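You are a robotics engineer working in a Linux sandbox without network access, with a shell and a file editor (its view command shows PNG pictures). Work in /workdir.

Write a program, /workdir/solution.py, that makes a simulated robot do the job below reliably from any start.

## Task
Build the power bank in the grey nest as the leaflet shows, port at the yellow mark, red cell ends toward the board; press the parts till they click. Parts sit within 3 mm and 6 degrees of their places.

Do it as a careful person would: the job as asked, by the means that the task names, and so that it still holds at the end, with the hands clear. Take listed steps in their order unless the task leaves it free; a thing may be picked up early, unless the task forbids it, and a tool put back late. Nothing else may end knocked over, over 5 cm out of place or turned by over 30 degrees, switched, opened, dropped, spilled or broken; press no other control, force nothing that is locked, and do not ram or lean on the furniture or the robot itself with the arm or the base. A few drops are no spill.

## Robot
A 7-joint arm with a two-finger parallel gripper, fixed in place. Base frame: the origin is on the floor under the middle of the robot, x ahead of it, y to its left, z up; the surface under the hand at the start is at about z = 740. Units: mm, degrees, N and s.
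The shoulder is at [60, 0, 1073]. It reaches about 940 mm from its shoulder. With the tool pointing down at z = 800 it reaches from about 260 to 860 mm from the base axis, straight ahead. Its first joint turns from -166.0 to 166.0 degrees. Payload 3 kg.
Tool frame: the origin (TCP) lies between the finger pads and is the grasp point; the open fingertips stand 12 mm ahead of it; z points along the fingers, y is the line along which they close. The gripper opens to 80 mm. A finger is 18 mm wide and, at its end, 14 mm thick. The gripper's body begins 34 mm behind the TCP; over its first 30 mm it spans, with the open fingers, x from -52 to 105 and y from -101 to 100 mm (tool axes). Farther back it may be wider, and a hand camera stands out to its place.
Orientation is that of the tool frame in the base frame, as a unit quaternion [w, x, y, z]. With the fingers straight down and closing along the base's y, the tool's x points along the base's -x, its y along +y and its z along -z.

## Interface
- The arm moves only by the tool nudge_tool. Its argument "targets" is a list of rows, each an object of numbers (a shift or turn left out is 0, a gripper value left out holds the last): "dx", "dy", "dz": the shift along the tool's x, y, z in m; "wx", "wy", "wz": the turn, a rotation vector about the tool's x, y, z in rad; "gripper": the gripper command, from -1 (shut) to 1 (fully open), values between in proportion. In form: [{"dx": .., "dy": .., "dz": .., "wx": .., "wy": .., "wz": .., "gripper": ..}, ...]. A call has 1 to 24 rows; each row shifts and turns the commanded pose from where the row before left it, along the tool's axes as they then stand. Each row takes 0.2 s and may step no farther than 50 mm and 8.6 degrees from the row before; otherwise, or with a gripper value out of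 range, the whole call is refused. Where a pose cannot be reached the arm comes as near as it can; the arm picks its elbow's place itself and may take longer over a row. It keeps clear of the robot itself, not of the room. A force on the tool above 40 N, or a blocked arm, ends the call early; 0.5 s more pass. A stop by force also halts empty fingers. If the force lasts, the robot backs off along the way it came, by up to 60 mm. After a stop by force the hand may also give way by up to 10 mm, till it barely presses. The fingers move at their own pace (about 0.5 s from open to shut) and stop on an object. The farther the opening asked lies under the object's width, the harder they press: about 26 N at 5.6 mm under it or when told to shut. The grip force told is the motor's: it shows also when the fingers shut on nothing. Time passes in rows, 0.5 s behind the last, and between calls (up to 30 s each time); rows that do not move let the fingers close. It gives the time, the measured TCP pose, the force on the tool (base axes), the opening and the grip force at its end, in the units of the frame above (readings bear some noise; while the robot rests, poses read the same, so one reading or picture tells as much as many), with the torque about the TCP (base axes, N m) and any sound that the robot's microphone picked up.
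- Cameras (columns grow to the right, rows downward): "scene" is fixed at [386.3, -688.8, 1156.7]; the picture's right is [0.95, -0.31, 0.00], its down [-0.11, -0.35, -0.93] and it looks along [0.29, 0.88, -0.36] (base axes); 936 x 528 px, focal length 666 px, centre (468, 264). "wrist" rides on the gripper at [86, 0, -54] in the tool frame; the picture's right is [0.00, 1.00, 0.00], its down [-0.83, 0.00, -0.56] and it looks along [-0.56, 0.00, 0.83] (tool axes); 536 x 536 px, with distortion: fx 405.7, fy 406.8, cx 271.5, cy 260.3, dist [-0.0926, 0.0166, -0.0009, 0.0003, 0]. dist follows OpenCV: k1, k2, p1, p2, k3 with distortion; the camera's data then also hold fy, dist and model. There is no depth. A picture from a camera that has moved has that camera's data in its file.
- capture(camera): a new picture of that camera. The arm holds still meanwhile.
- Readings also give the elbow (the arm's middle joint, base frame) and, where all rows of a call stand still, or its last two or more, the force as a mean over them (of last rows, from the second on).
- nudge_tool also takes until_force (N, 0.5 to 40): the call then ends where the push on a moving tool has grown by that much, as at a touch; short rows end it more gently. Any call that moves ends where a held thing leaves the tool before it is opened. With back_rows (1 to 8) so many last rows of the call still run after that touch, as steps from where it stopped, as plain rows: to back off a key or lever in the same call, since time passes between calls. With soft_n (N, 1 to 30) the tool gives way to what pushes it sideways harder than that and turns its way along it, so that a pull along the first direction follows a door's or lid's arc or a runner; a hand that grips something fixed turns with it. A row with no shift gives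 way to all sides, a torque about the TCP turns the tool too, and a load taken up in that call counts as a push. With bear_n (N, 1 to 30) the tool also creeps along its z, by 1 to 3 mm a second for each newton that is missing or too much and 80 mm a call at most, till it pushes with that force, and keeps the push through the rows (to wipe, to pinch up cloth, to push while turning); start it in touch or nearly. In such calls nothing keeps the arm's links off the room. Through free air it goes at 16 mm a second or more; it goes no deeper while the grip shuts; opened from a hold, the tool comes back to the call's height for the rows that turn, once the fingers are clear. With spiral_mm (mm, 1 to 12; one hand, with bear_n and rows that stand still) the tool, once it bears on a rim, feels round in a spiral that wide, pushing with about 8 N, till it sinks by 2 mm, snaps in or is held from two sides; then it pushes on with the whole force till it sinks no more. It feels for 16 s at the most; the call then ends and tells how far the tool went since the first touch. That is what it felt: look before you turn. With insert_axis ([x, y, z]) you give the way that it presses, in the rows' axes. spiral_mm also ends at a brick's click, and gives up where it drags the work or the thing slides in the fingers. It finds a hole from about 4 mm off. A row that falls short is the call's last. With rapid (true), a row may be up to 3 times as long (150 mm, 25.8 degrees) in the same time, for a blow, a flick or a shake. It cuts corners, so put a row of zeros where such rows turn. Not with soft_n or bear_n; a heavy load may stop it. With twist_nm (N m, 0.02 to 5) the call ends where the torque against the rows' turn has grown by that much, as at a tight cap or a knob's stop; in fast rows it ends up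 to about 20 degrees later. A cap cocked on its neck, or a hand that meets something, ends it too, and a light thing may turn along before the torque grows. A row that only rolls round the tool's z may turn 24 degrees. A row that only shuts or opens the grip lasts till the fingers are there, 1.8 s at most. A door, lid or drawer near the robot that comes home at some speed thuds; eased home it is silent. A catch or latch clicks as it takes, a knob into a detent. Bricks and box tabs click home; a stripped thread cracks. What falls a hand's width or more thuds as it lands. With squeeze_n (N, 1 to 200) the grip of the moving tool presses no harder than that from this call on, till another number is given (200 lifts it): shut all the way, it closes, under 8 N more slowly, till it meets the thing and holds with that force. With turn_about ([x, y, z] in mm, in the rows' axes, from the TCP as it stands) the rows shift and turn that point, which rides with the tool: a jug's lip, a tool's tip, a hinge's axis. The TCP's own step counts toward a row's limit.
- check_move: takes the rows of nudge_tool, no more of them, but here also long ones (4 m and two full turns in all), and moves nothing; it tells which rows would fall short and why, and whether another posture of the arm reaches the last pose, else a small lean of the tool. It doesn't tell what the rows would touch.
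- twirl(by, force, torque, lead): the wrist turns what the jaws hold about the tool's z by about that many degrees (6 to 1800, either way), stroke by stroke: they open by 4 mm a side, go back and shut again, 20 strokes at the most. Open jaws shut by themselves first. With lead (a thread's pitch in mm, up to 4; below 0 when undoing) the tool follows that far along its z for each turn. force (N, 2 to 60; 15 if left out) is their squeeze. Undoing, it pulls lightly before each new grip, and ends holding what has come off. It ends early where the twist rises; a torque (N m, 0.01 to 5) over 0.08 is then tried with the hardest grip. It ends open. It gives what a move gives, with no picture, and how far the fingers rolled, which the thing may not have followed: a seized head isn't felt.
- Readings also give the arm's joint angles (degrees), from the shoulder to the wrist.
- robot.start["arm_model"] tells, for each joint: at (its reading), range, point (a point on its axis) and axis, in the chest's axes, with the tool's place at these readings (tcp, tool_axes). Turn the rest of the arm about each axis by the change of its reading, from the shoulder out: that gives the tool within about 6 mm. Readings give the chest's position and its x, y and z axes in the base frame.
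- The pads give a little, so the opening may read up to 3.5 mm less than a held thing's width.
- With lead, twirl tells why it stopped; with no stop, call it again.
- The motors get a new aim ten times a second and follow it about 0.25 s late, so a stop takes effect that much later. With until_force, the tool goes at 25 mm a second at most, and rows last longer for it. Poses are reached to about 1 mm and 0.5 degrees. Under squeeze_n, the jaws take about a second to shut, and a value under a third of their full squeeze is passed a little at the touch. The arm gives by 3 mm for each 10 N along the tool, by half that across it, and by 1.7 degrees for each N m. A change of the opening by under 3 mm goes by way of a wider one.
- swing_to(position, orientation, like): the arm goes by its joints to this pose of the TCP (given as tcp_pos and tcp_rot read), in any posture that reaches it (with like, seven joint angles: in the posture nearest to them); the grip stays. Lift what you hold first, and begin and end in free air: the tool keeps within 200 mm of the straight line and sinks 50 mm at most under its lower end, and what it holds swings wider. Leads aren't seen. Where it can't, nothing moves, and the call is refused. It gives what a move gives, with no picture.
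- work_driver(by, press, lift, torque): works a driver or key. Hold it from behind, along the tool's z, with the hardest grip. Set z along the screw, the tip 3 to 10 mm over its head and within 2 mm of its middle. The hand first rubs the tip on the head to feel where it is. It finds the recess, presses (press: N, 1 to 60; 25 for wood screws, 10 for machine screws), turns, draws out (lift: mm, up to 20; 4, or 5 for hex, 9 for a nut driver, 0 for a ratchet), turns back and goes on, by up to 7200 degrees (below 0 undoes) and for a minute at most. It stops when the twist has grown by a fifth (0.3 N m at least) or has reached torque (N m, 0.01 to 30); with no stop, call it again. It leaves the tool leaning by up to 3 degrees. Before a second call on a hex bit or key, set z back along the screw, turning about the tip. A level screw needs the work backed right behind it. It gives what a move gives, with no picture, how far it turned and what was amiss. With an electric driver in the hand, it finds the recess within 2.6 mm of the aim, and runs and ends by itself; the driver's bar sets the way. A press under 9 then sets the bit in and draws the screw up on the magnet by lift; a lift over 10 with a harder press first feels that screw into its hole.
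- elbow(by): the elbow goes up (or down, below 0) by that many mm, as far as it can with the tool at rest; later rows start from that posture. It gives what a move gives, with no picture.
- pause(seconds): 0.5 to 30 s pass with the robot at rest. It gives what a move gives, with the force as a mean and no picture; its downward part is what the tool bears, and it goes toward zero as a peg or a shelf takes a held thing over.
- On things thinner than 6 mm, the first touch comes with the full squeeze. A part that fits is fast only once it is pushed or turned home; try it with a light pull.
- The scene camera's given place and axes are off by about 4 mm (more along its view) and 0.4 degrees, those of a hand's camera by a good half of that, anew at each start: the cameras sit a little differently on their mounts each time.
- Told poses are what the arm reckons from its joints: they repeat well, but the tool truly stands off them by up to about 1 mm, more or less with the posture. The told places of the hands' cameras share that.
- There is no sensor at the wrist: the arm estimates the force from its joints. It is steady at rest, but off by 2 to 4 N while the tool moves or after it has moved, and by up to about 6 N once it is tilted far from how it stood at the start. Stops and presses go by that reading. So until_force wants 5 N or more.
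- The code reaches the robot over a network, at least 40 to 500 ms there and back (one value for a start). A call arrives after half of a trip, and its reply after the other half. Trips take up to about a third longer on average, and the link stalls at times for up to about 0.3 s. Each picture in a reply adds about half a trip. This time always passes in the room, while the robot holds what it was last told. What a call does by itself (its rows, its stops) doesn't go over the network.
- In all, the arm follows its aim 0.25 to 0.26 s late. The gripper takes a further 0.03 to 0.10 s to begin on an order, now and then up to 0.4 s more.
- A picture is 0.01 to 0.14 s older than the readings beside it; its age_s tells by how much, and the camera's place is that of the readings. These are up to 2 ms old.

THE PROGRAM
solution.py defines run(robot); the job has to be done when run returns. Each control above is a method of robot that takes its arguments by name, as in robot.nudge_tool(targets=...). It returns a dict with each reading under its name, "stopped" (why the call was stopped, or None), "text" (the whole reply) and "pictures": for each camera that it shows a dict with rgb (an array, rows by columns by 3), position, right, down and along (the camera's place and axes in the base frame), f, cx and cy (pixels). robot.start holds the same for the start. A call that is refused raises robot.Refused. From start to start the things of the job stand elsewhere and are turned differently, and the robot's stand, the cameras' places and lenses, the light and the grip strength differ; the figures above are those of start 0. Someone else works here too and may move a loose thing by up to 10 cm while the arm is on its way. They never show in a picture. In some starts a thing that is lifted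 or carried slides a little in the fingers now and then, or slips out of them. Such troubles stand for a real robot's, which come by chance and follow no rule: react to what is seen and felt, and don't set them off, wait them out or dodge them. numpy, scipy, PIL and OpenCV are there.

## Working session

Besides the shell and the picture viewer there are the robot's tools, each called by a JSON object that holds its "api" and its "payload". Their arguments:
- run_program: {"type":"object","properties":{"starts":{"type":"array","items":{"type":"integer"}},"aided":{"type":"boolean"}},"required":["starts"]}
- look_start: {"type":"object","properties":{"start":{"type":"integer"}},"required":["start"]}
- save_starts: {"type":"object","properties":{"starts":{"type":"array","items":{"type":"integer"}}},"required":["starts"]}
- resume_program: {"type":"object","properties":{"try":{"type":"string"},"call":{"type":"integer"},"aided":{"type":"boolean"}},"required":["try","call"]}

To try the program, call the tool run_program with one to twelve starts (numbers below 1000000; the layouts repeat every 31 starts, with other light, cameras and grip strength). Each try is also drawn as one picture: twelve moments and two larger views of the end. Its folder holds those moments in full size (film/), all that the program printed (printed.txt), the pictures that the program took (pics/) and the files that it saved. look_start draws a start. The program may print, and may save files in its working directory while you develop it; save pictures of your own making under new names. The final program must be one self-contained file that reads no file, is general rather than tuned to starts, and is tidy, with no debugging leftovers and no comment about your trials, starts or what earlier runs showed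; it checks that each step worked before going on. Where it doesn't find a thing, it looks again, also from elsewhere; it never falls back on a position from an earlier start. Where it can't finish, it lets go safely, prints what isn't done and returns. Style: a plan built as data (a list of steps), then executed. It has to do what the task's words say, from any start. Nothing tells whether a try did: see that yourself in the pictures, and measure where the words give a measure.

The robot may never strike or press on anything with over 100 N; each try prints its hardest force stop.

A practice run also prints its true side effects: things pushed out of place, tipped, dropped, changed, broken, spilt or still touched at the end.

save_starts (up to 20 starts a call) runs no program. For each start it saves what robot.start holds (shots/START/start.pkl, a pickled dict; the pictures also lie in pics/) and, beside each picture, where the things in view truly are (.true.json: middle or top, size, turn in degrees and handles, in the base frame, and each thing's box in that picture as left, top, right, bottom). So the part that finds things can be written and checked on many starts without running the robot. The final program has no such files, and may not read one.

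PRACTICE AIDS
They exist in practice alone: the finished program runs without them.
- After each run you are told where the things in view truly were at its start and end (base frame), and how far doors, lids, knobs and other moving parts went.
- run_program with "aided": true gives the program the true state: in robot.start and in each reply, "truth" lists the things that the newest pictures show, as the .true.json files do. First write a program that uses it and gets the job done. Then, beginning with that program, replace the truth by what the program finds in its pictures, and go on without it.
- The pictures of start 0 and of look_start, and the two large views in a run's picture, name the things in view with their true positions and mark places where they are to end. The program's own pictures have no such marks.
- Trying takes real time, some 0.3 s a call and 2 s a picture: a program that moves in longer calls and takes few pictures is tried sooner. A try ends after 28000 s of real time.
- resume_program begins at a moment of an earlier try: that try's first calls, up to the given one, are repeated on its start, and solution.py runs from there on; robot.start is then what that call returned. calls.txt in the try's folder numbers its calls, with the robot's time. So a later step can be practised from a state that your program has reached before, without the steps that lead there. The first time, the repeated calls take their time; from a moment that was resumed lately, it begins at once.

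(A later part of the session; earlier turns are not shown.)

```bash
cd /workdir/dev && ls && cat build.sh && wc -l p*.py && cat p7_job.py
```

```text
_e.py
_inj.py
a.png
a1.png
a18.png
b.png
ba.py
bad1.pkl
bad2.pkl
base.py
build.sh
c1.txt
c2.txt
chain.py
ed.py
exp1.py
exp2.py
exp3.py
exp3a.py
exp_base.py
f_drop.py
f_err.py
f_probe.py
inj.sh
insp.py
lay.py
m_scene_0.png
m_scene_1.png
m_scene_2.png
m_wrist_0.png
m_wrist_1.png
mc.py
models_dev.py
mont.py
o18
off.py
old2
ov.py
p1_geom.py
p2_parts.py
p3_view.py
p4_find.py
p5_arm.py
p6_bench.py
p7_job.py
p9_dev.py
show.py
sol.py
summ.py
t1.py
t2.py
util.py
x.py
x2.py
x3.py
x4.py
x5.py
x6.py
x7.py
#!/bin/bash
cd /workdir/dev
cat p1_geom.py p2_parts.py p3_view.py p4_find.py p5_arm.py p6_bench.py p7_job.py > sol.py
cp sol.py ../solution.py
if [ "$1" != "final" ]; then
cat p9_dev.py >> ../solution.py
[ -n "$1" ] && cat "$1" >> ../solution.py
fi
python3 -c "import ast;ast.parse(open('../solution.py').read())"
  176 p1_geom.py
  203 p2_parts.py
  146 p3_view.py
  271 p4_find.py
  112 p5_arm.py
  308 p6_bench.py
  405 p7_job.py
   82 p9_dev.py
 1703 total
# ---------------------------------------------------------------- the job

class Unfinished(Exception):
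    """The job cannot go on."""


class Retry(Exception):
    """A part is not where or how it should be; it has to be looked for again."""


class Job:
    def __init__(self, robot):
        self.arm, self.bench = Arm(robot), Bench()
        self.planner = Planner(self.arm, self.bench)
        self.held = self.grip = None
        self.as_gripped = self.in_hand = None   # the held part's pose in the tool, at first and now
        self.seen_gripped = 0.0                 # share of its edges seen at first
        self.swing = 0.0                        # by how much it may have swung unseen
        self.trail = []     # places where the part in work has last been

    # ---- getting about

    def go(self, goal, step, **options):
        if not self.arm.move(goal, step, **options):
            raise Retry(self.arm.stopped)

    def load(self, opening):
        """Points of the hand and of what it holds, which may slide down and swing between the pads."""
        points = [hand_points(opening)]
        if self.held:
            points += [apply(shift(z=5) @ swung(self.in_hand, share * self.swing), self.held.kind.corners)
                       for share in (-1, -0.5, 0, 0.5, 1)]
        return np.vstack(points)

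    def travel(self, goal, opening=None):
        """Lifts and crosses above everything on the table. An empty hand then comes down at goal."""
        arm, roof = self.arm, self.bench.roof()
        points = self.load(max(arm.opening, opening or 0))

        def lifted(T):
            return raised(T, max(0, roof - lowest(T, points)))

        def drawn_in(T, by):
            return pose(-by * unit((T[:3, 3] - arm.shoulder) * [1, 1, 0])) @ T

        start, end = lifted(arm.tool), lifted(goal)
        for out, back in [(0, 0), (70, 0), (0, 70), (70, 70), (150, 150), (240, 240)]:
            stops = [start] + [drawn_in(T, by) for T, by in ((start, out), (end, back)) if by] + [end]
            path = [lifted(T) for a, b in zip(stops, stops[1:]) for T in arm.between(a, b, 20 if self.held else 40)]
            if all(arm.stretch(T) < LONGEST_REACH and self.bench.clear_of_leaflet(apply(T, points)) for T in path[:-1]):
                break
        if start[2, 3] - arm.tool[2, 3] > 2:
            self.go(start, 15, still=0)
        if not arm.follow(path if self.held else path + arm.between(end, goal, 15), opening):
            raise Retry(arm.stopped)

    def look_from(self, tool):
        self.travel(tool, 80)
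        return self.arm.look()

    def overview(self, bearing, radius, height=290):
        return self.look_from(shift(*self.arm.shoulder[:2], TABLE_Z + height) @ turn(Z, bearing) @ shift(radius)
                              @ turn(Y, 12) @ DOWN)

    # ---- finding things

    def survey(self):
        """Finds the leaflet, the nest and the parts, and calibrates the camera."""
        bench, views = self.bench, []
        for bearings, radius in (((-24, -2, 20, 42), 470), ((60, 30, 8, -14, -45), 400)):
            views += [self.overview(bearing, radius) for bearing in bearings]
            bench.leaflet = find_leaflet(views)
            nest = find_nest(views, bench.leaflet)
            if nest is not None and bench.leaflet:
                break
        if nest is None:
            raise Unfinished("the nest was not found")
        middle = nest[:3, 3] + 9 * Z
        close = [self.look_from(tool)
                 for range_, angle, tilt in [(230, 170, -10), (200, 90, 0), (200, 0, 15), (220, 0, -25), (200, -85, 0)]
                 for tool in islice(self.planner.viewpoints(middle, range_, [angle], [tilt, tilt / 2, 0]), 1)]
        nest, self.arm.camera_error, agrees = calibrate(close + views, nest)
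        if agrees < 0.5:
            raise Unfinished("the nest could not be measured")
        bench.home, bench.nest, bench.base = nest, nest, nest @ SHELL_IN_NEST
        bench.leaflet = find_leaflet(views) or bench.leaflet
        bench.take_stock(views)

    def lookouts(self, kind):
        """Views round the places where a lost part has been; then, trusting nothing, of the whole table."""
        for turns in ((0, 45, -45), (90, -90, 170)):
            for point in self.trail[::-1]:
                for tool in islice(self.planner.viewpoints(np.array([*point[:2], TABLE_Z]), 280, turns), 1):
                    yield self.look_from(tool)
        self.bench.loose = [part for part in self.bench.loose if part.kind.colour != kind.colour]
        for (radius, height), bearing in product(((470, 290), (590, 220), (340, 250)), (-42, -22, -2, 18, 38, 55)):
            yield self.overview(bearing, radius, height)

    def leads(self, kind):
        """Places where a part of a kind may lie; one that has gone astray comes before those that are known."""
        bench, tried = self.bench, []
        known = [part for part in bench.loose if part.kind is kind]
        if known and not self.trail:
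            part = min(known, key=lambda part: np.linalg.norm(part.centre - self.arm.shoulder))
            bench.loose.remove(part)
            self.trail = [part.centre]
            yield part.centre
        last = (self.trail or [bench.nest[:3, 3]])[-1]
        for view in self.lookouts(kind):
            view.expect(bench.scenery())
            for spot in sorted(spots_of(view, kind, bench.leaflet), key=lambda spot: np.linalg.norm(spot - last)):
                if sum(np.linalg.norm(spot - other) < 15 for other in tried) < 2:
                    tried.append(spot)
                    yield spot

    def search(self, kind):
        for spot in self.leads(kind):
            part = self.inspect(kind, spot)
            if part:
                self.bench.add(part)
                if part.kind is kind:
                    return part
        raise Unfinished(f"no loose {kind.name} was found")

    def inspect(self, kind, spot):
        """Looks at a spot from two sides. Returns the part of that colour there, however it lies, or None."""
        views, points, scenery = [], [], self.bench.scenery()
        for tool in self.planner.viewpoints(spot, 130 + kind.size / 2):
            if all((tool @ MOUNT)[:3, 2] @ view.camera[:3, 2] < 0.92 for view in views):
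                view = self.look_from(tool)
                view.expect(scenery)
                near = [s for s in spots_of(view, kind, self.bench.leaflet) if np.linalg.norm(s - spot) < 45]
                if not near and not views:
                    break
                views.append(view)
                points.append(min(near, key=lambda s: np.linalg.norm(s - spot), default=spot))
                if len(views) == 2:
                    break
        if not views:
            return None
        middle = crossing(views, points)
        if not TABLE_Z - 3 < middle[2] < TABLE_Z + 45:
            middle = np.mean(points, axis=0)
        found = [locate(views, other, middle, lying(other, other.rests) if flat else fallen(other), flat, scenery)
                 for other in lookalikes(kind.colour) for flat in (True, False)]
        part = max(found, key=lambda part: part.merit * (1.12 if part.flat else 1))
        return part if part.agrees > 0.42 else None

    # ---- handling parts

    def drag(self, part, tool, way):
        """Slides a part along a way under the shut fingertips."""
        arm = self.arm
        self.travel(raised(tool, 20), 0)
        arm.move(raised(tool, -8), 3, until_force=6)
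        arm.follow([], still=5, bear_n=8)
        arm.move(pose(way) @ arm.tool, 4, bear_n=8)
        self.trail.append(part.centre + way)
        self.go(raised(arm.tool, 25), 8)

    def tight_grasp(self, part):
        """Deals with a part that has no plain grasp: it is turned or slid out, or else the fingers squeeze in."""
        grasp = part.flat and self.planner.skewed_grasp(part)
        if grasp:
            return grasp
        slide = self.planner.dragging(part)
        if slide:
            self.drag(part, *slide)
            raise Retry(f"the {part.kind.name} had to be slid out of a tight spot")
        for margin in (0.3, -1):
            for grasp in self.planner.grasps(part, margin=margin):
                return grasp
        raise Unfinished(f"the {part.kind.name} lies where the hand cannot get at it")

    def pick(self, part, step):
        """Takes a part, by a grasp that lets it be fitted if there is one."""
        arm, name, prior, views, grasp = self.arm, part.kind.name, part.pose, [], None
        for _ in range(5):
            grasp = (self.planner.useful_grasp(part, step) or next(self.planner.grasps(part), grasp)
                     or self.tight_grasp(part))
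            hover = raised(part.pose @ grasp.tool @ shift(z=-20), 28)
            if views and np.abs(untwist(inv(hover) @ arm.tool)).max() < 8:
                break
            self.travel(hover, grasp.opening)
            views = [arm.look()]
            if not self.bench.measure(part, prior, views, (10, 6, 4, 2)):
                raise Retry(f"the {name} is no longer where it was")
        for back in (16, 0):
            goal = part.pose @ grasp.tool @ shift(z=-back)
            if not arm.move(goal, 8, opening=grasp.opening, until_force=10):
                self.bench.snags.append((solid(*both_sides(FINGER_END + Y * grasp.opening / 2)), arm.tool))
                raise Retry(f"the fingers met something on their way to the {name}")
            arm.trim(goal, 0.6)
            views.append(arm.look())
            if not self.bench.measure(part, prior, views, (4, 2)):
                raise Retry(f"the {name} is no longer where it was")
        grip, squared = grasp.grip, replace(grasp, tool=inv(part.pose) @ arm.tool).in_hand()
        arm.grip(0)
        if not grip.width - 5 < arm.opening < grip.width + 2.5:
            arm.grip(grasp.opening)
            raise Retry(f"the fingers did not close properly on the {name}")
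        self.bench.loose.remove(part)
        self.bench.snags = []
        view = arm.look()
        T, agrees = fit_part([view], part.kind, view.tool @ squared, (0.4, 0.5, 0.4, 1, 2, 1), self.bench.scenery(),
                             view.tool)
        seen = inv(view.tool) @ T
        square = abs(seen[1, :3] @ grip.axis) > np.cos(np.radians(3))
        self.held, self.grip, self.seen_gripped, self.swing = part, grip, agrees, 22
        self.as_gripped = self.in_hand = seen if agrees > 0.45 and square else squared
        self.go(raised(arm.tool, 15), 5)

    def check_grip(self):
        if self.arm.opening < 3:
            raise Retry(f"the {self.held.kind.name} has left the hand")

    def check_hold(self, view):
        """Measures how far the held part has slid or swung between the fingers. Tells whether it is seen."""
        self.check_grip()
        tool, others = view.tool, self.bench.scenery()
        kind = self.held.kind
        fits = [fit_part([view], kind, tool @ self.as_gripped, (0.15, 0.25, 2, 0.6, 2, 0.4), others, tool,
                         reaches=(5, 3, 2), start=tool @ shift(z=slide) @ self.in_hand) for slide in (0, 2.5, 5)]
        T, agrees = max(fits, key=lambda found: found[1] + 0.08 * (found is fits[0]))
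        if agrees < 0.7 * self.seen_gripped:
            fits = [fit_part([view], kind, tool @ shift(z=slide) @ swung(self.in_hand, angle), (2, 0.5, 3, 1, 6, 1),
                             others, tool, reaches=(12, 8, 5, 3, 2)) for angle in range(-49, 50, 7) for slide in (0, 4)]
            wide = max(fits, key=lambda found: found[1])
            if wide[1] > max(agrees + 0.12, 0.45):
                T, agrees = wide
                self.as_gripped = inv(tool) @ T
        if agrees > 0.4:
            self.in_hand = inv(tool) @ T
        self.swing = 22 if agrees > 0.25 else 90
        return agrees > 0.25

    def let_go(self, room):
        """Opens the fingers by room and lifts them."""
        self.check_grip()
        arm, self.held = self.arm, None
        self.trail.append(arm.tool[:3, 3])
        arm.grip(min(80, max(self.grip.width + room, arm.opening + 4.6)))
        clear = raised(arm.tool, 25)
        if not arm.move(clear, 8):
            self.go(clear, 8)

    def set_aside(self, step):
        """Puts the held part on a free spot of the table."""
        arm = self.arm
        T = self.planner.parking(step, self.grip, self.in_hand)
        if T is None:
            raise Unfinished(f"there is no free spot for the {step.kind.name}")
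        self.travel(T @ inv(self.in_hand))
        before = self.in_hand
        self.check_hold(arm.look())
        if np.abs(untwist(inv(before) @ self.in_hand)[3:]).max() > 10:
            raise Retry(f"the {step.kind.name} has swung in the hand")
        tool = T @ inv(self.in_hand)
        if arm.move(raised(tool, 6), 5, until_force=12) and arm.trim(raised(tool, 6), 0.8):
            arm.move(raised(tool, -0.8), 1.5, until_force=12)
        self.let_go(8)

    def insert(self, step):
        """Lowers the held part into its seat and lets go. Tells whether that worked."""
        arm, bench, part = self.arm, self.bench, self.held
        for clearance in (18, 10, None):
            plan = self.planner.seating(step, self.grip, self.in_hand)
            if plan is None:
                return False
            seat, height = plan
            goal = bench.base @ seat @ inv(self.in_hand)
            if clearance:
                above = raised(goal, step.proud + clearance)
                if clearance > 10 or np.abs(untwist(inv(goal) @ arm.tool)[3:]).max() > 5:
                    self.travel(above)
                if clearance == 10:
                    self.go(above, 6, until_force=10)
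                view = arm.look()
                if not self.check_hold(view):
                    return False
                bench.measure_build(view, [(part.kind.shape, view.tool @ self.in_hand)])
        if not arm.trim(raised(goal, step.proud + 8), 0.3):
            raise Retry(arm.stopped)
        arm.move(raised(goal, max(height, step.aim) if height else step.aim), 1.0, until_force=12)
        self.check_grip()
        guided = goal[2, 3] + max(height, step.proud) + 2.6
        if arm.tool[2, 3] > guided:
            arm.follow([], still=20, bear_n=9, spiral_mm=3, insert_axis=(-arm.tool[2, :3]).tolist())
        if arm.tool[2, 3] > guided:
            self.go(raised(arm.tool, 12), 6)
            return False
        self.let_go(self.planner.room_to_open(raised(arm.tool, -2), self.grip))
        self.settle(part, step, seat)
        return True

    def settle(self, part, step, seat):
        """Looks at a part that has been let go in its seat. If it leans there, a light push sets it upright."""
        bench = self.bench
        for last in (False, True):
            part.pose, agrees = fit_part([self.arm.look()], part.kind, raised(bench.base @ seat, step.proud),
                                         (0.7, 0.7, 3, 3, 3, 2), bench.scenery())
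            if agrees > 0.3 and bench.seat_of(part, step) is not None:
                part.flat = False
                bench.loose.append(part)
                return
            if last:
                raise Retry(f"the {part.kind.name} does not stand in its seat")
            top = self.hover(seat, step.presses[0][0], step.proud + 10)
            self.arm.move(raised(top, step.proud - 2.5), 1, until_force=8)
            self.go(raised(top, step.proud + 26), 8)

    def hover(self, seat, point, height):
        """Brings the shut fingertips to a height over a point of a seated part. Returns the pose that touches it."""
        arm, base = self.arm, self.bench.base
        top = min((pose(apply(base @ seat, point)) @ attitude(heading(base) + yaw) @ shift(z=-TIP) for yaw in (0, 180)),
                  key=lambda T: abs(arm.wrist_turn(T) - 60))
        self.travel(raised(top, height + 10), 0)
        self.go(raised(top, height), 5, until_force=10)
        arm.trim(raised(top, height), 0.6)
        return top

    def press(self, part, step, clicks):
        """Presses a part home till it feels low enough; one that clicks gets a brisk stroke, to go right down."""
        arm, bench = self.arm, self.bench
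        seat = bench.seat_of(part, step)
        for point, overtravel in step.presses:
            top = self.hover(seat, point, step.proud + 6)
            if not arm.move(raised(top, -overtravel), 5 if step.clicks else 1.5, still=5, until_force=34):
                arm.move(raised(top, -4), 2, until_force=20)
            height = arm.tool[2, 3] - top[2, 3]
            self.go(raised(top, step.proud + 26), 8)
            if height < 2.4 and (arm.clicks > clicks or not step.clicks):
                break
        if height >= 2.4:
            raise Retry(f"the {part.kind.name} stands {height:.1f} mm too high")
        if step.clicks and arm.clicks == clicks:
            print(f"{step.label}: it is down in its seat, but no click was heard")
        bench.loose.remove(part)
        bench.fitted[step] = seat

    def review(self):
        """Looks at the build. A step whose part is missing, from two sides, counts as not done."""
        bench, suspects = self.bench, list(self.bench.fitted)
        for turns in ((0, 45, -45), (90, -90, 170)):
            for tool in islice(self.planner.viewpoints(bench.base[:3, 3], 190, turns), bool(suspects)):
                view = self.look_from(tool)
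                scene = {step: (step.kind.shape, bench.base @ seat) for step, seat in bench.fitted.items()}
                suspects = [step for step in suspects if missing(view, *scene[step], [
                    (NEST, bench.nest), *[scene[other] for other in scene if other is not step]])]
        for step in suspects:
            print(f"{step.label}: the {step.kind.name} is not in its seat")
            del bench.fitted[step]

    def carry_out(self, step):
        self.trail, part, clicks, pressed = [], None, self.arm.clicks, False
        for _ in range(20):
            try:
                if self.held:
                    self.set_aside(step)
                if part not in self.bench.loose:
                    part = self.search(step.kind)
                self.trail = [part.centre]
                if pressed or self.bench.seat_of(part, step) is None:
                    pressed = False
                    self.pick(part, step)
                    if not self.insert(step):
                        continue
                pressed = True
                self.press(part, step, clicks)
                return
            except Retry as reason:
                print(f"{step.label}: {reason}")
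                if self.held and self.arm.opening < 3:
                    self.held = None
                    self.trail.append(self.arm.tool[:3, 3])
                if part in self.bench.loose:
                    self.bench.loose.remove(part)
        raise Unfinished(f"the {step.kind.name} would not go in")

    def stand_clear(self, step):
        """Puts down what is still held and lifts the open hand."""
        arm = self.arm
        with suppress(Unfinished, Retry):
            if self.held:
                self.set_aside(step)
        if self.held:
            arm.move(raised(arm.tool, TABLE_Z + TIP - arm.tool[2, 3]), 5, until_force=8)
            arm.grip(min(80, arm.opening + 8))
        arm.move(raised(arm.tool, 40), 10)
        arm.move(pose(-80 * unit((arm.tool[:3, 3] - arm.shoulder) * [1, 1, 0])) @ raised(arm.tool, 80), 30, opening=80)


def run(robot):
    job = Job(robot)
    try:
        job.survey()
        for _ in range(len(PLAN) + 4):
            for step in job.bench.pending()[:1]:
                job.carry_out(step)
                job.review()
    except (Unfinished, Retry, robot.Refused) as reason:
        print(f"Stopped: {reason}")
    pending = job.bench.pending()
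    print(f"Not done: {', '.join(step.label for step in pending)}." if pending else "The power bank is built.")
    job.stand_clear(pending[0] if pending else None)
```

```bash
cd /workdir/dev && cat p4_find.py
```

```text
def robust(errors, scale):
    return 1 / (1 + (errors / scale) ** 2)


def solve(errors_of, weights, spread, x, scale):
    """A few robust Gauss-Newton steps; spread says how far each unknown is expected to be from zero."""
    for _ in range(4):
        errors = errors_of(x)
        slopes = np.stack([errors_of(x + 0.01 * d) - errors for d in np.eye(len(x))], axis=1) / 0.01
        w = weights * robust(errors, scale)
        x = x - np.linalg.solve(slopes.T @ (w[:, None] * slopes) + np.diag(spread ** -2.0),
                                slopes.T @ (w * errors) + x / spread ** 2)
    return x


def evidence(outlines):
    """Weights of the edge points; the errors of one view go together, so their sum is limited."""
    return np.concatenate([o.weights * min(8, 500 / max(o.weights.sum(), 1)) for o in outlines])


def agreement(outlines, T):
    """Share of the edges that lie where T puts them; it is low if those of any one direction do not."""
    shares = []
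    for o in outlines:
        hits = o.normals[(o.weights > 0) & (np.abs(o.errors(T)) < 1)]
        shares.append(np.sqrt(np.linalg.det(hits.T @ hits + np.eye(2))
                              / np.linalg.det(o.normals.T @ o.normals + 3 * np.eye(2))))
    return np.average(shares, weights=[len(o.points) for o in outlines])


def fit(views, shape, T, spread, others=(), axes=LEVEL, reaches=(6, 3, 2), start=None):
    """Moves a shape from T till its edges lie on the pictures'; spread holds six freedoms along axes.

    Returns the pose and the share of the edges that agree with it.
    """
    pivot = pose(apply(T, shape.centre), axes[:3, :3])
    rest = inv(pivot) @ T

    def moved(x):
        return pivot @ twist(x) @ rest

    x = np.zeros(6) if start is None else untwist(inv(pivot) @ start @ inv(rest))
    for reach in reaches:
        outlines = [o for o in (Outline(v, shape, moved(x), others) for v in views) if len(o.points)]
        if not outlines:
            return T, 0.0
        for o in outlines:
            o.search(moved(x), reach)
        x = solve(lambda x: np.concatenate([o.errors(moved(x)) for o in outlines]),
                  evidence(outlines), np.array(spread, float), x, reach / 4)
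    return moved(x), agreement(outlines, moved(x))


def calibrate(views, nest):
    """Finds the nest and the camera's error on its mount from views all round the nest."""
    spread = np.array([20, 20, 0.7, 0.1, 0.1, 10, 3, 3, 6, 0.4, 0.4, 0.4])
    x = np.zeros(12)

    def settle(x):
        for view in views:
            view.camera = view.told @ twist(x[6:])
        return nest @ twist(x[:6])

    for reach in (20, 12, 7, 4, 3, 2):
        T = settle(x)
        outlines = [o for o in (Outline(v, NEST, T) for v in views) if len(o.points)]
        for o in outlines:
            o.search(T, reach)
        x = solve(lambda x: np.concatenate([o.errors(T) for T in [settle(x)] for o in outlines]),
                  evidence(outlines), spread, x, reach / 4)
    return settle(x), twist(x[6:]), agreement(outlines, settle(x))


def match(view, shape, T, slack, others=()):
    """Slides the shape's picture by up to slack mm.

    Returns how much of the view it explains that the known scene does not, and where its centre then appears.
    """
    centre = apply(T, shape.centre)
    corners = view.project(apply(T, shape.corners))
    low, high = corners.min(0), corners.max(0)
    step = np.sqrt(np.prod(high - low) / 350)
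    pixels = np.stack(np.meshgrid(*[np.arange(a + step / 2, b, step) for a, b in zip(low, high)]), -1).reshape(-1, 2)
    _, colour, owner = view.render([(shape, T), *others], pixels)
    own = (owner == 0) & view.inside(pixels)
    if own.sum() < 20:
        return -1.0, centre
    scale = view.f / np.linalg.norm(centre - view.camera[:3, 3])
    slides = scale * slack * np.stack(np.meshgrid(*[np.linspace(-1, 1, 13)] * 2), -1).reshape(-1, 2)
    slid = slides[:, None] + pixels[own]
    gain = (sample(view.surprise, slid) - unlikeness(sample(view.image, slid), colour[own])).sum(1)
    return gain.max() * (step / scale) ** 2, view.on_level(view.project(centre) + slides[gain.argmax()], centre[2])[0]


def missing(view, shape, T, others):
    """Tells whether a shape should be in plain sight, yet the view is more like the scene without it."""
    pixels = view.project(apply(T, shape.hull_points(1.5)))
    _, colour, owner = view.render([(shape, T), *others], pixels)
    own = (owner == 0) & view.inside(pixels)
    if own.mean() < 0.3:
        return False
    seen, without = sample(view.image, pixels[None, own])[0], view.render(others, pixels[own])[1]
    return (unlikeness(seen, colour[own]) - unlikeness(seen, without)).mean() > 0.05


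def colour_mask(view, name):
    r, g, b = np.moveaxis(view.image + 4, -1, 0)
    mask = {
        "green": lambda: (b < 0.72 * g) & (r > 0.62 * g) & (r < 0.98 * g),
        "dark green": lambda: (r < 0.72 * g) & (b < 0.9 * g) & (b > r),
        "purple": lambda: (r > 1.04 * g) & (b > 1.3 * g),
        "orange": lambda: (g < 0.72 * r) & (g > 0.42 * r) & (b < 0.75 * g),
        "yellow": lambda: (g < 0.95 * r) & (g > 0.7 * r) & (b < 0.55 * g),
        "light blue": lambda: (g - cv2.medianBlur(np.clip(g, 0, 255).astype(np.uint8), 61) > 18) & (b > 0.85 * g),
        "white": lambda: (r > 85) & (b < 1.12 * r) & (b > 0.72 * r) & (g < 1.15 * r),
        "black": lambda: (g < 52) & (b < 1.25 * r) & (b > 0.85 * r) & (g < 1.2 * r),
        "table": lambda: (b > 1.25 * r) & (b > 1.08 * g) & (g > 1.1 * r),
    }[name]()
    return mask & view.valid & ~view.covered(view.hand, 9)


def blobs(view, name, z, smallest, largest, hidden=()):
    """Outlines, on the level z, of the patches of a colour whose area in square mm lies in a range."""
    mask = (colour_mask(view, name) & (cv2.erode(view.surprise, np.ones((3, 3))) > 0.14)
            & ~view.covered(hidden, 5)).astype(np.uint8)
    mask = cv2.morphologyEx(mask, cv2.MORPH_CLOSE, np.ones((5, 5), np.uint8))
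    found = []
    for contour in cv2.findContours(mask, cv2.RETR_EXTERNAL, cv2.CHAIN_APPROX_NONE)[0]:
        if cv2.contourArea(contour) > 8:
            outline = view.on_level(contour[:, 0].astype(float), z)[:, :2].astype(np.float32)
            if smallest < cv2.contourArea(outline) < largest and np.linalg.norm(outline.mean(0)) < 1150:
                found.append(outline)
    return found


def middle_of(outline):
    return np.array(cv2.minAreaRect(outline)[0])


def spots_of(view, kind, hidden):
    """Where the view shows a kind's colour that the known scene does not explain."""
    z = TABLE_Z + 10
    return [np.array([*middle_of(outline), z]) for outline in blobs(view, kind.colour, z, *kind.patch, hidden)]


def crossing(views, points):
    """Where the lines of sight through points come nearest to each other."""
    A = 0.005 * np.outer(Z, Z)
    b = A @ points[0]
    for view, point in zip(views, points):
        sight = unit(point - view.camera[:3, 3])
        across = np.eye(3) - np.outer(sight, sight)
        A, b = A + across, b + across @ point
    return np.linalg.solve(A, b)


def distinct(kind, attitudes, spacing):
    """A choice of the attitudes that differ by spacing degrees, as far as a part of this kind can tell."""
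    turns = Rotation.from_matrix(np.array(attitudes)[:, :3, :3])
    same = Rotation.from_matrix(np.array(kind.symmetries)[:, :3, :3])
    quaternions, free, chosen = turns.as_quat(), np.ones(len(attitudes), bool), []
    while free.any():
        k = free.argmax()
        chosen.append(attitudes[k])
        free &= np.abs(quaternions @ (turns[k] * same).as_quat().T).max(1) < np.cos(np.radians(spacing) / 2)
    return chosen


def lying(kind, rests):
    return distinct(kind, [turn(Z, yaw) @ rest for rest in rests for yaw in range(0, 360, 15)], 12)


def fallen(kind):
    turns = Rotation.random(20000, random_state=0).as_matrix()
    turns = turns[np.argsort(-turns[:, 2, 2])]
    return distinct(kind, [pose(rotation=R) for R in turns if R[2, 2] >= np.cos(np.radians(kind.tumble))],
                    9 + 480 / kind.size)


@dataclass(eq=False)
class Part:
    """A loose part; flat tells that it lies on the bare table."""
    kind: Kind
    pose: np.ndarray
    flat: bool = True
    agrees: float = 0.0     # share of its edges seen when it was found
    merit: float = 0.0

    @property
    def centre(self):
        return apply(self.pose, self.kind.shape.centre)


def fit_part(views, kind, T, spread, others, axes=LEVEL, **options):
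    """fit() for a part: a round one is kept from spinning about its own axis."""
    found, agrees = fit(views, kind.shape, T, spread, others, axes, **options)
    if kind.round_about >= 0:
        axis = np.eye(3)[kind.round_about]
        found = found @ turn(axis, -untwist(inv(T) @ found)[3:] @ axis)
    return found, agrees


def locate(views, kind, middle, attitudes, flat, others):
    """The part that best explains the views, of some attitudes near a middle point."""
    shape, tried = kind.shape, []
    for attitude in attitudes:
        centre = apply(attitude, shape.centre)
        T = pose([*middle[:2], TABLE_Z + centre[2] if flat else middle[2]] - centre) @ attitude
        gains, points = zip(*[match(view, shape, T, 4 + kind.size / 10) for view in views])
        found = np.mean(points, axis=0) if flat else crossing(views, points)
        tried.append((sum(gains), pose(found - apply(T, shape.centre)) @ T))
    tried.sort(key=lambda t: -t[0])
    spread = (10, 10, 0.6, 0.2, 0.2, 15) if flat else (10, 10, 10, 15, 15, 15)
    parts = [Part(kind, tried[0][1])]
    for gain, T in tried[:4 * len(views)]:
        if gain > 0.5 * tried[0][0]:
            T, agrees = fit_part(views, kind, T, spread, others, reaches=(8, 8, 5, 3, 2)[flat:])
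            merit = agrees * sum(match(view, shape, T, 0.3, others)[0] for view in views)
            parts.append(Part(kind, T, flat, agrees, merit))
    return max(parts, key=lambda part: part.merit)


def lookalikes(colour):
    return [kind for kind in KINDS.values() if kind.colour == colour]


def find_nest(views, hidden):
    best, most = None, 0.0
    for view in views:
        for outline in blobs(view, "yellow", TABLE_Z + 9, 200, 900, hidden):
            _, _, axes = np.linalg.svd(outline - outline.mean(0), full_matrices=False)
            for flip in (0, 180):
                T = (shift(*middle_of(outline), TABLE_Z) @ turn(Z, flip + np.degrees(np.arctan2(*axes[1, ::-1])))
                     @ shift(-76.5))
                T, agrees = fit([view], NEST, T, (10, 10, 3, 0.2, 0.2, 10), reaches=(12, 8, 5, 3, 2))
                merit = agrees * match(view, NEST, T, 0.3)[0]
                if agrees > 0.5 and merit > most:
                    best, most = T, merit
    return None if best is None else shift(*best[:2, 3], TABLE_Z) @ turn(Z, heading(best))


def find_leaflet(views):
    """The leaflet's stand as a list of one (shape, pose) or none, from where its white sheet meets the table."""
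    points = []
    for view in views:
        white = cv2.morphologyEx(colour_mask(view, "white").astype(np.uint8), cv2.MORPH_OPEN, np.ones((3, 3)))
        _, labels, stats, _ = cv2.connectedComponentsWithStats(white)
        sheet = (stats[labels, cv2.CC_STAT_AREA] > 1500) & (labels > 0)
        rows, columns = np.nonzero(sheet[6:] & ~sheet[5:-1] & colour_mask(view, "table")[:-6])
        points.append(view.on_level(np.c_[columns, rows + 5.5], TABLE_Z)[:, :2])
    points = np.vstack(points)
    points = points[np.linalg.norm(points, axis=1) < 1300]
    if len(points) < 60:
        return []
    best = np.zeros(len(points), bool)
    for a, b in points[np.random.default_rng(0).integers(len(points), size=(500, 2))]:
        near = np.abs((points - a) @ (unit(b - a)[::-1] * [1, -1])) < 3
        if np.linalg.norm(b - a) > 120 and near.sum() > best.sum():
            best = near
    if best.sum() < 60:
        return []
    centre = points[best].mean(0)
    away = np.linalg.svd(points[best] - centre, full_matrices=False)[2][1]
    T = shift(*centre, TABLE_Z) @ turn(Z, np.degrees(np.arctan2(*(away * np.sign(away @ centre))[::-1])))
    left, right = np.percentile((points[best] - centre) @ T[:2, 1], [0.5, 99.5])
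    left, right = min(left, right - 420), max(right, left + 420)
    return [(Shape([(np.vstack([layer(-6.5, 190, left, right, 0), layer(145, 150, left, right, 267)]), WHITE)]), T)]
```

```bash
cd /workdir/dev && cat p1_geom.py p2_parts.py
```

```text
"""Builds the power bank in the nest.

The wrist camera finds the nest and the parts by fitting edge models to its pictures. Each step of PLAN picks a
part, measures it in the hand, lowers it into its seat, looks at it there and presses it home. A part that has
been moved, has slipped or sits wrongly is looked for and taken again.
"""
from contextlib import suppress
from dataclasses import dataclass, replace
from itertools import islice, product

import cv2
import numpy as np
from scipy.spatial import ConvexHull
from scipy.spatial.transform import Rotation

# ---------------------------------------------------------------- poses (4 x 4, mm and degrees)

X, Y, Z = np.eye(3)
LEVEL = np.eye(4)


def pose(position=(0, 0, 0), rotation=None):
    T = np.eye(4)
    T[:3, 3] = position
    if rotation is not None:
        T[:3, :3] = rotation
    return T


def shift(x=0.0, y=0.0, z=0.0):
    return pose((x, y, z))


def raised(T, height):
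    return shift(z=height) @ T


def turn(axis, degrees):
    return pose(rotation=Rotation.from_rotvec(np.radians(degrees) * np.asarray(axis, float)).as_matrix())


def inv(T):
    return pose(-T[:3, :3].T @ T[:3, 3], T[:3, :3].T)


def apply(T, points):
    return np.asarray(points, float) @ T[:3, :3].T + T[:3, 3]


def lowest(T, points):
    return apply(T, points)[:, 2].min()


def twist(vector):
    """The pose of six numbers: a shift and a rotation vector."""
    return pose(vector[:3], Rotation.from_rotvec(np.radians(vector[3:])).as_matrix())


def untwist(T):
    return np.r_[T[:3, 3], np.degrees(Rotation.from_matrix(T[:3, :3]).as_rotvec())]


def heading(T):
    return np.degrees(np.arctan2(T[1, 0], T[0, 0]))


def wrap(degrees):
    return (degrees + 180) % 360 - 180


def unit(v):
    return v / (np.linalg.norm(v, axis=-1, keepdims=True) + 1e-12)


# ---------------------------------------------------------------- shapes made of convex bodies

def layer(x0, x1, y0, y1, z, radius=0.0, steps=3):
    """Corners of a level rectangle, rounded by radius."""
    points = []
    for k, (x, y) in enumerate([(x1 - radius, y1 - radius), (x0 + radius, y1 - radius),
                                (x0 + radius, y0 + radius), (x1 - radius, y0 + radius)]):
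        for a in np.pi / 2 * (k + np.linspace(0, 1, steps + 1 if radius else 1)):
            points.append((x + radius * np.cos(a), y + radius * np.sin(a), z))
    return np.array(points)


def box(x0, x1, y0, y1, z0, z1, radius=0.0):
    return np.vstack([layer(x0, x1, y0, y1, z, radius) for z in (z0, z1)])


def lathe(x, y, profile, sides=20):
    """Corners of an upright round body; profile lists (radius, z)."""
    a = np.arange(sides) * 2 * np.pi / sides
    return np.vstack([np.c_[x + r * np.cos(a), y + r * np.sin(a), np.full(sides, z)] for r, z in profile])


def surface(corners, spacing):
    """Points all over a body given by two layers of four corners."""
    sides = corners[1] - corners[0], corners[3] - corners[0], corners[4] - corners[0]
    u, v, w = np.meshgrid(*[np.linspace(0, 1, int(np.linalg.norm(s) / spacing) + 2) for s in sides])
    outer = (u % 1 == 0) | (v % 1 == 0) | (w % 1 == 0)
    u, v, w = u[outer, None], v[outer, None], w[outer, None]
    low, high = [(c[0] * (1 - u) + c[1] * u) * (1 - v) + (c[3] * (1 - u) + c[2] * u) * v
                 for c in (corners[:4], corners[4:])]
    return low * (1 - w) + high * w


class Convex:
    def __init__(self, corners, colour):
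        hull = ConvexHull(corners)
        self.corners, self.colour = corners, np.array(colour, float)
        _, first = np.unique(hull.equations.round(5), axis=0, return_index=True)
        self.planes = hull.equations[first]
        self.edges = [np.delete(face, k) for i, face in enumerate(hull.simplices)
                      for k, j in enumerate(hull.neighbors[i])
                      if i < j and hull.equations[i, :3] @ hull.equations[j, :3] < 0.99999]
        self.centre = (corners.min(0) + corners.max(0)) / 2
        self.radius = np.linalg.norm(corners - self.centre, axis=1).max()

    def span(self, origin, rays):
        """Where rays enter and leave the body."""
        slope = rays @ self.planes[:, :3].T
        t = -(self.planes[:, :3] @ origin + self.planes[:, 3]) / np.where(slope == 0, 1e-12, slope)
        return np.where(slope < 0, t, -1e9).max(1), np.where(slope < 0, 1e9, t).min(1)


class Shape:
    """Convex bodies, each given as (corners, colour, pocket, ...) with pockets as (corners, colour)."""

    def __init__(self, bodies):
        self.bodies = [(Convex(*b[:2]), [Convex(*p) for p in b[2:]]) for b in bodies]
        pieces = [c for body, pockets in self.bodies for c in (body, *pockets)]
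        starts = np.cumsum([0] + [len(c.corners) for c in pieces])
        self.corners = np.vstack([c.corners for c in pieces])
        self.edges = np.vstack([np.array(c.edges) + s for c, s in zip(pieces, starts)])
        self.low, self.high = self.corners.min(0), self.corners.max(0)
        self.centre = (self.low + self.high) / 2

    def trace(self, origin, rays):
        """Depth and colour of what rays meet first."""
        depth, colour = np.full(len(rays), np.inf), np.zeros_like(rays)
        directions = unit(rays)
        for body, pockets in self.bodies:
            offset = body.centre - origin
            i = np.flatnonzero(offset @ offset - (directions @ offset) ** 2 < body.radius ** 2)
            if not len(i):
                continue
            t, out = body.span(origin, rays[i])
            c = np.tile(body.colour, (len(i), 1))
            for pocket in pockets:
                t0, t1 = pocket.span(origin, rays[i])
                through = (t0 < t + 1e-3) & (t < t1)
                t[through], c[through] = t1[through] + 1e-3, pocket.colour
            hit = (t < out) & (t > 0) & (t < depth[i])
            depth[i[hit]], colour[i[hit]] = t[hit], c[hit]
        return depth, colour

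    def hull_points(self, spacing):
        """Points all over the box that encloses the shape."""
        return surface(box(*np.c_[self.low, self.high].ravel()), spacing)

    def edge_points(self, spacing):
        """Points along all edges, as pairs of corner numbers and the share of the way between them."""
        length = np.linalg.norm(np.diff(self.corners[self.edges], axis=1)[:, 0], axis=1)
        ends = np.cumsum(length)
        at = np.arange(spacing / 2, ends[-1], spacing)
        k = np.searchsorted(ends, at)
        return self.edges[k], 1 - (ends[k] - at) / length[k]


def merged(scene):
    """One shape from several (shape, pose)."""
    return Shape([(apply(T, body.corners), body.colour, *[(apply(T, p.corners), p.colour) for p in pockets])
                  for shape, T in scene for body, pockets in shape.bodies])


# ---------------------------------------------------------------- what the things look like
# Each has z = 0 at its foot (the cell at its axis) and x toward its port end or red end.

GREEN, DARK_GREEN, BOARD_GREEN, MIRROR = (98, 122, 45), (30, 36, 20), (32, 78, 48), (45, 70, 55)
BLACK, VOID, GREY, STEEL, WHITE = (40, 40, 40), (5, 5, 5), (90, 90, 90), (135, 137, 135), (175, 175, 165)
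YELLOW, RED, PURPLE, ORANGE, BLUE = (175, 140, 35), (135, 42, 38), (72, 52, 120), (155, 85, 42), (75, 130, 180)


def both_sides(corners):
    return [corners, corners * [1, -1, 1]]


def along_x(profile, sides):
    return apply(turn(Y, 90), lathe(0, 0, profile, sides))


def shell_body(*levels):
    return np.vstack([layer(inset - 59.9, 59.9 - inset, inset - 26.4, 26.4 - inset, z, 3.9 - inset / 2)
                      for z, inset in levels])


BRACKETS = [half * [s, 1, 1] for s in (1, -1)
            for arm in (box(38.6, 67.7, 27.1, 34.2, 8, 17.4), box(60.6, 67.7, 5.1, 34.2, 8, 17.4))
            for half in both_sides(arm)]
NEST = Shape([(box(-83.6, 83.6, -47.7, 47.7, 0, 9.2), GREY), (box(72, 81.1, -26.1, 26.1, 8, 9.25), YELLOW),
              (box(-105.3, 105.3, -11.5, 11.5, 0, 3.4), GREY), *[(b, GREY) for b in BRACKETS]])
DIVIDERS = [np.vstack([box(20.2, 23.3, -22, 22, 2, 15), layer(21.5, 23.3, -22, 22, 17.7)]),
            np.vstack([box(-54, -50.3, -22, 22, 2, 15), layer(-54, -51.6, -22, 22, 17.7)])]
RIB = box(-40, 10, -1.4, 1.4, 2, 13.1)
LOWER = Shape([(shell_body((0, 1.6), (1.6, 0), (13.2, 0), (13.85, 0.65)), GREEN,
                (box(-57.6, 57.6, -24, 24, 2.95, 13.85, 2), GREEN)),
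               (RIB, GREEN), *[(d, BLACK) for d in DIVIDERS],
               *[(b, colour) for mark, colour in [(box(4.75, 16.6, 5.25, 19.35, 2, 3), RED),
                                                  (box(6.7, 14.7, 11.3, 13.3, 2, 3.05), WHITE),
                                                  (box(9.7, 11.7, 8.3, 16.3, 2, 3.05), WHITE),
                                                  (box(-44.7, -36.9, 11.4, 13.2, 2, 3), BLACK)]
                 for b in both_sides(mark)]])
CELL = Shape([(along_x([(9.6, -34.7), (10.4, -33.9), (10.4, 22.2)], 32), PURPLE),
              (along_x([(10.4, 22.2), (10.4, 33.7), (9.6, 34.5)], 32), RED),
              (along_x([(8.1, -34.75), (8.1, -34)], 16), (100, 105, 108))])
BOARD = Shape([(box(-15.5, 12.3, -21.9, 21.9, 0, 1.2, 1), BOARD_GREEN,
                *[(hole, BOARD_GREEN) for hole in both_sides(lathe(4.4, 16, [(2.15, -0.01), (2.15, 1.2)], 12))]),
               (box(1.5, 15.75, -6.95, 6.95, 1.2, 8.95), MIRROR), (box(1.5, 15.75, -6.95, 6.95, 8.95, 9.05), STEEL),
               (box(-12.05, -3.1, -8.4, 8.4, 1.2, 9.3), BLACK, (box(-9.3, -5.8, -5.3, 5.3, 3, 9.3), VOID)),
               (box(-11.5, -5.6, -19.5, -13.5, 1.2, 4.4), MIRROR), (box(-11.5, -5.6, -19.5, -13.5, 4.4, 4.5), STEEL),
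               (lathe(-8.55, -16.5, [(1.55, 4.5), (1.55, 12.15)], 8), BLACK),
               (box(-12.9, -5.2, 12.05, 19.75, 1.2, 5.5), (60, 60, 62))])
DISPLAY = Shape([(box(-8.05, 8.05, -10.05, 10.05, 6, 13.8), (115, 117, 111)),
                 (box(-8.05, 8.05, -10.05, 10.05, 13.8, 13.9), WHITE), (box(-6.5, 6.5, -8, 8, 13, 13.95), BLACK),
                 *[(box(-4, 4, y - 1.25, y + 1.25, 13, 14), BLUE) for y in (-5.3, -1.77, 1.77, 5.3)],
                 (box(-1.27, 1.27, -5, 5, 0, 6), (60, 55, 25))])
UPPER = Shape([(shell_body((4.8, 0), (17.2, 0), (18.4, 1.2)), GREEN,
                (box(25.85, 39.45, -8.33, 8.33, 4, 18.4), DARK_GREEN),
                (lathe(31.7, -16.55, [(4.15, 4), (4.15, 18.4)]), DARK_GREEN))])
BUTTON = Shape([(lathe(0, 0, [(6.5, 8.5), (6.5, 12.7), (5.8, 13.4)], 24), ORANGE),
                (lathe(0, 0, [(3.73, 0), (3.73, 8.5)], 16), ORANGE)])


def solid(*bodies):
    return [Convex(corners, GREY) for corners in bodies]


@dataclass
class Grip:
    """The pads close along axis on a width, centred on point; the fingertips go bite past it."""
    axis: np.ndarray
    width: float
    point: tuple
    bite: float
    cost: float = 0.0
    fitting: bool = True


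@dataclass(eq=False)
class Kind:
    """A kind of part."""
    name: str
    colour: str
    patch: tuple                    # range of the area that shows its colour, in square mm
    shape: Shape
    solids: list                    # what the fingers must keep off
    grips: list
    gap: float                      # how far above its seat it is already guided
    tumble: float                   # how far it may be tilted after a fall
    symmetries: tuple = (LEVEL,)
    rests: tuple = (LEVEL,)         # how it can lie on the table, the handiest first
    round_about: int = -1           # number of the axis about which it is round
    top_heavy: bool = False

    def __post_init__(self):
        self.corners = np.vstack([body.corners for body in self.solids])
        self.rests = [raised(R, -lowest(R, self.corners)) for R in self.rests]
        self.size = np.linalg.norm(self.shape.high - self.shape.low)


def shell_grips(z):
    return [Grip(Y, 53, (x, 0, z), bite, abs(x) / 3 + 6 * (5 - bite), abs(x) < 20 and bite == 5)
            for x in (0, -15, 15, -32, 32) for bite in (5, 0)]


KINDS = {kind.name: kind for kind in [
    Kind("lower shell", "green", (900, 14000), LOWER,
         solid(box(-60, 60, -26.5, 26.5, 0, 3), *both_sides(box(-60, 60, 24, 26.5, 0, 14)),
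               box(57.5, 60, -26.5, 26.5, 0, 14), box(-60, -57.5, -26.5, 26.5, 0, 14), RIB, *DIVIDERS,
               *both_sides(lathe(44.4, 16, [(1.8, 3), (1.8, 12.8)], 6))),
         shell_grips(9), gap=1.0, tumble=35),
    Kind("upper shell", "green", (900, 14000), UPPER, solid(box(-60, 60, -26.5, 26.5, 0, 18.4)),
         shell_grips(12), gap=1.0, tumble=35),
    Kind("cell", "purple", (250, 3500), CELL, solid(along_x([(10.5, -35), (10.5, 35)], 16)),
         [Grip(X, 70, (0, 0, 0), 0), Grip(X, 70, (0, 0, 0), -4, 30),
          *[Grip(Y, 21, (x, 0, 0), bite, 40 + abs(x) - 3 * bite, False)
            for x in (0, -15, 15, -28, 28) for bite in (5, 2)]],
         gap=7.0, tumble=40, symmetries=[turn(X, a) for a in range(0, 360, 3)], round_about=0),
    Kind("board", "dark green", (120, 2500), BOARD,
         solid(box(-15.5, 12.3, -22, 22, 0, 1.4), box(1.5, 15.8, -7, 7, 0, 9.2), box(-12, -3.1, -8.4, 8.4, 0, 9.3),
               box(-11.5, -5.6, -19.5, -13.5, 0, 4.5), box(-10.2, -7, -18.1, -14.9, 0, 12.2),
               box(-13, -5.2, 12, 19.8, 0, 5.5)),
         [Grip(Y, 14, (7.2, 0, 6.5), 2.0), Grip(X, 27.8, (1.9, 0, 6), 3.0, 30, False),
          Grip(Y, 44, (-1, 0, 0.7), 2.5, 40, False)],
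         gap=5.0, tumble=55, rests=(LEVEL, turn(Y, 90), turn(X, 187))),
    Kind("display", "light blue", (50, 900), DISPLAY, solid(box(-8, 8, -10, 10, 6, 14), box(-1.3, 1.3, -5, 5, 0, 6)),
         [Grip(Y, 20, (0, 0, 11), 2), Grip(X, 16, (0, 0, 11), 2, 20, False),
          Grip(Y, 20, (0, 0, 9), 2, 25, False), Grip(X, 16, (0, 0, 9), 2, 25, False),
          *[Grip(Y, 20, (x, 0, 10), 1.5, 50, False) for x in (-5, 5)],
          *[Grip(X, 16, (0, y, 10), 1.5, 50, False) for y in (-6.5, 6.5)]],
         gap=3.0, tumble=180, symmetries=(LEVEL, turn(Z, 180)), top_heavy=True,
         rests=(LEVEL, turn(Y, 42), turn(X, 50), turn(Y, 90), turn(X, 90), turn(X, 180))),
    Kind("button", "orange", (40, 600), BUTTON,
         solid(lathe(0, 0, [(6.5, 8.5), (6.5, 13.5)], 12), lathe(0, 0, [(3.8, 0), (3.8, 8.5)], 8)),
         [Grip(turn(Z, a)[:3, 1], *grip) for a in range(0, 180, 15)
          for grip in [(13, (0, 0, 11), 1.8), (7.5, (0, 0, 3), 1.8, 30, False)]],
         gap=4.0, tumble=180, symmetries=[turn(Z, a) for a in range(0, 360, 15)],
         rests=(LEVEL, turn(Y, 72), turn(Y, 90), turn(Y, 180)), round_about=2, top_heavy=True),
]}

# ---------------------------------------------------------------- the plan


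@dataclass(eq=False)
class Step:
    """Put a part into a free one of seats (in the lower shell's frame) and press it home.

    presses lists (point of the part, mm of overtravel); later ones are made only if the earlier did not do it.
    """
    label: str
    kind: Kind
    seats: list
    presses: list
    proud: float = 0.0      # how high the part stands before it is pressed
    aim: float = -2.0       # the height toward which the hand lowers it
    clicks: bool = True


SHELL_IN_NEST = shift(z=9.6)
CELL_SEATS = [shift(-15.05, y, 13.3) for y in (12.4, -12.4)]
CELL_PRESSES = [((0, 0, 10.5), 12), ((-15, 0, 10.5), 16), ((15, 0, 10.5), 16)]
PLAN = [
    Step("lower shell into the nest", KINDS["lower shell"], [LEVEL],
         [((-15, 0, 13.1), 7), ((-5, 0, 13.1), 12)], clicks=False),
    Step("first cell", KINDS["cell"], CELL_SEATS, CELL_PRESSES, proud=6.7, aim=4.7),
    Step("second cell", KINDS["cell"], CELL_SEATS, CELL_PRESSES, proud=6.7, aim=4.7),
    Step("circuit board", KINDS["board"], [shift(40.1, 0, 6)],
         [((6, 0, 9.1), 9), ((6, 0, 9.1), 14)], clicks=False),
    Step("display module", KINDS["display"], [shift(32.55, 0, 9.3)],
         [((1, 0, 14), 11), ((1, 0, 14), 16)], proud=3.0, aim=0.3),
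    Step("upper shell", KINDS["upper shell"], [shift(0, 0, 9.9)],
         [((0, 0, 18.4), 13), ((0, 0, 18.4), 17), ((-30, 0, 18.4), 17), ((12, 0, 18.4), 17)], proud=1.0, aim=0.7),
    Step("push button", KINDS["button"], [shift(31.7, -16.55, 19.7)],
         [((0, 0, 13.4), 11), ((0, 0, 13.4), 16)], proud=1.0, aim=0.7),
]

# ---------------------------------------------------------------- the hand (tool frame)

DOWN = pose(rotation=np.diag([-1.0, 1, -1]))
MOUNT = shift(85.7, 0, -54.9) @ turn(Y, -34.2) @ turn(Z, 90)
TIP = 12.0
RELEASE = 3.2   # how much wider than a part the fingers must at least be able to open
FINGER_END = box(-5, 5, 3, 12, TIP - 1, TIP + 8)     # the space just ahead of a fingertip
FINGER_SHANK = np.vstack([layer(-9, 9, 8, 15.5, -5), layer(-10.5, 10.5, 10, 28, -25)])
FINGER_POINTS = np.vstack([surface(box(-9, 9, 0, 14.8, -5, TIP), 2.5), surface(FINGER_SHANK, 6),
                           surface(box(-10.5, 10.5, 0, 28, -36, -25), 8), np.linspace(-5 * Z, TIP * Z, 18)])
BODY_POINTS = np.vstack([surface(np.vstack([layer(-22, 22, -101, 101, -34), layer(-32, 32, -101, 101, -120)]), 16),
                         surface(np.vstack([layer(-36, -22, -60, 60, -34), layer(-52, -22, -60, 60, -43)]), 8),
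                         surface(box(-52, -25, -60, 60, -105, -43), 16),
                         apply(MOUNT, surface(box(-14, 14, -14, 14, -28, 3), 12)),
                         surface(box(-75, 75, -75, 75, -270, -125), 50)])
FINGER = Shape([(b, (58, 58, 58)) for b in (box(-9, 9, -0.1, 8.3, -5.6, 11.3), box(-9, 9, 8.3, 15.5, -5.6, 11.3),
                                            FINGER_SHANK, box(-11, 11, 13, 30, -45, -22))])


def hand_points(opening):
    return np.vstack([*both_sides(FINGER_POINTS + Y * opening / 2), BODY_POINTS])


def swung(in_hand, degrees):
    """A held part's pose in the tool after a swing about the line between the pads."""
    return shift(z=7) @ turn(Y, degrees) @ shift(z=-7) @ in_hand


def fingers(tool, opening):
    return [(FINGER, tool @ side @ shift(y=opening / 2)) for side in (np.eye(4), turn(Z, 180))]
```

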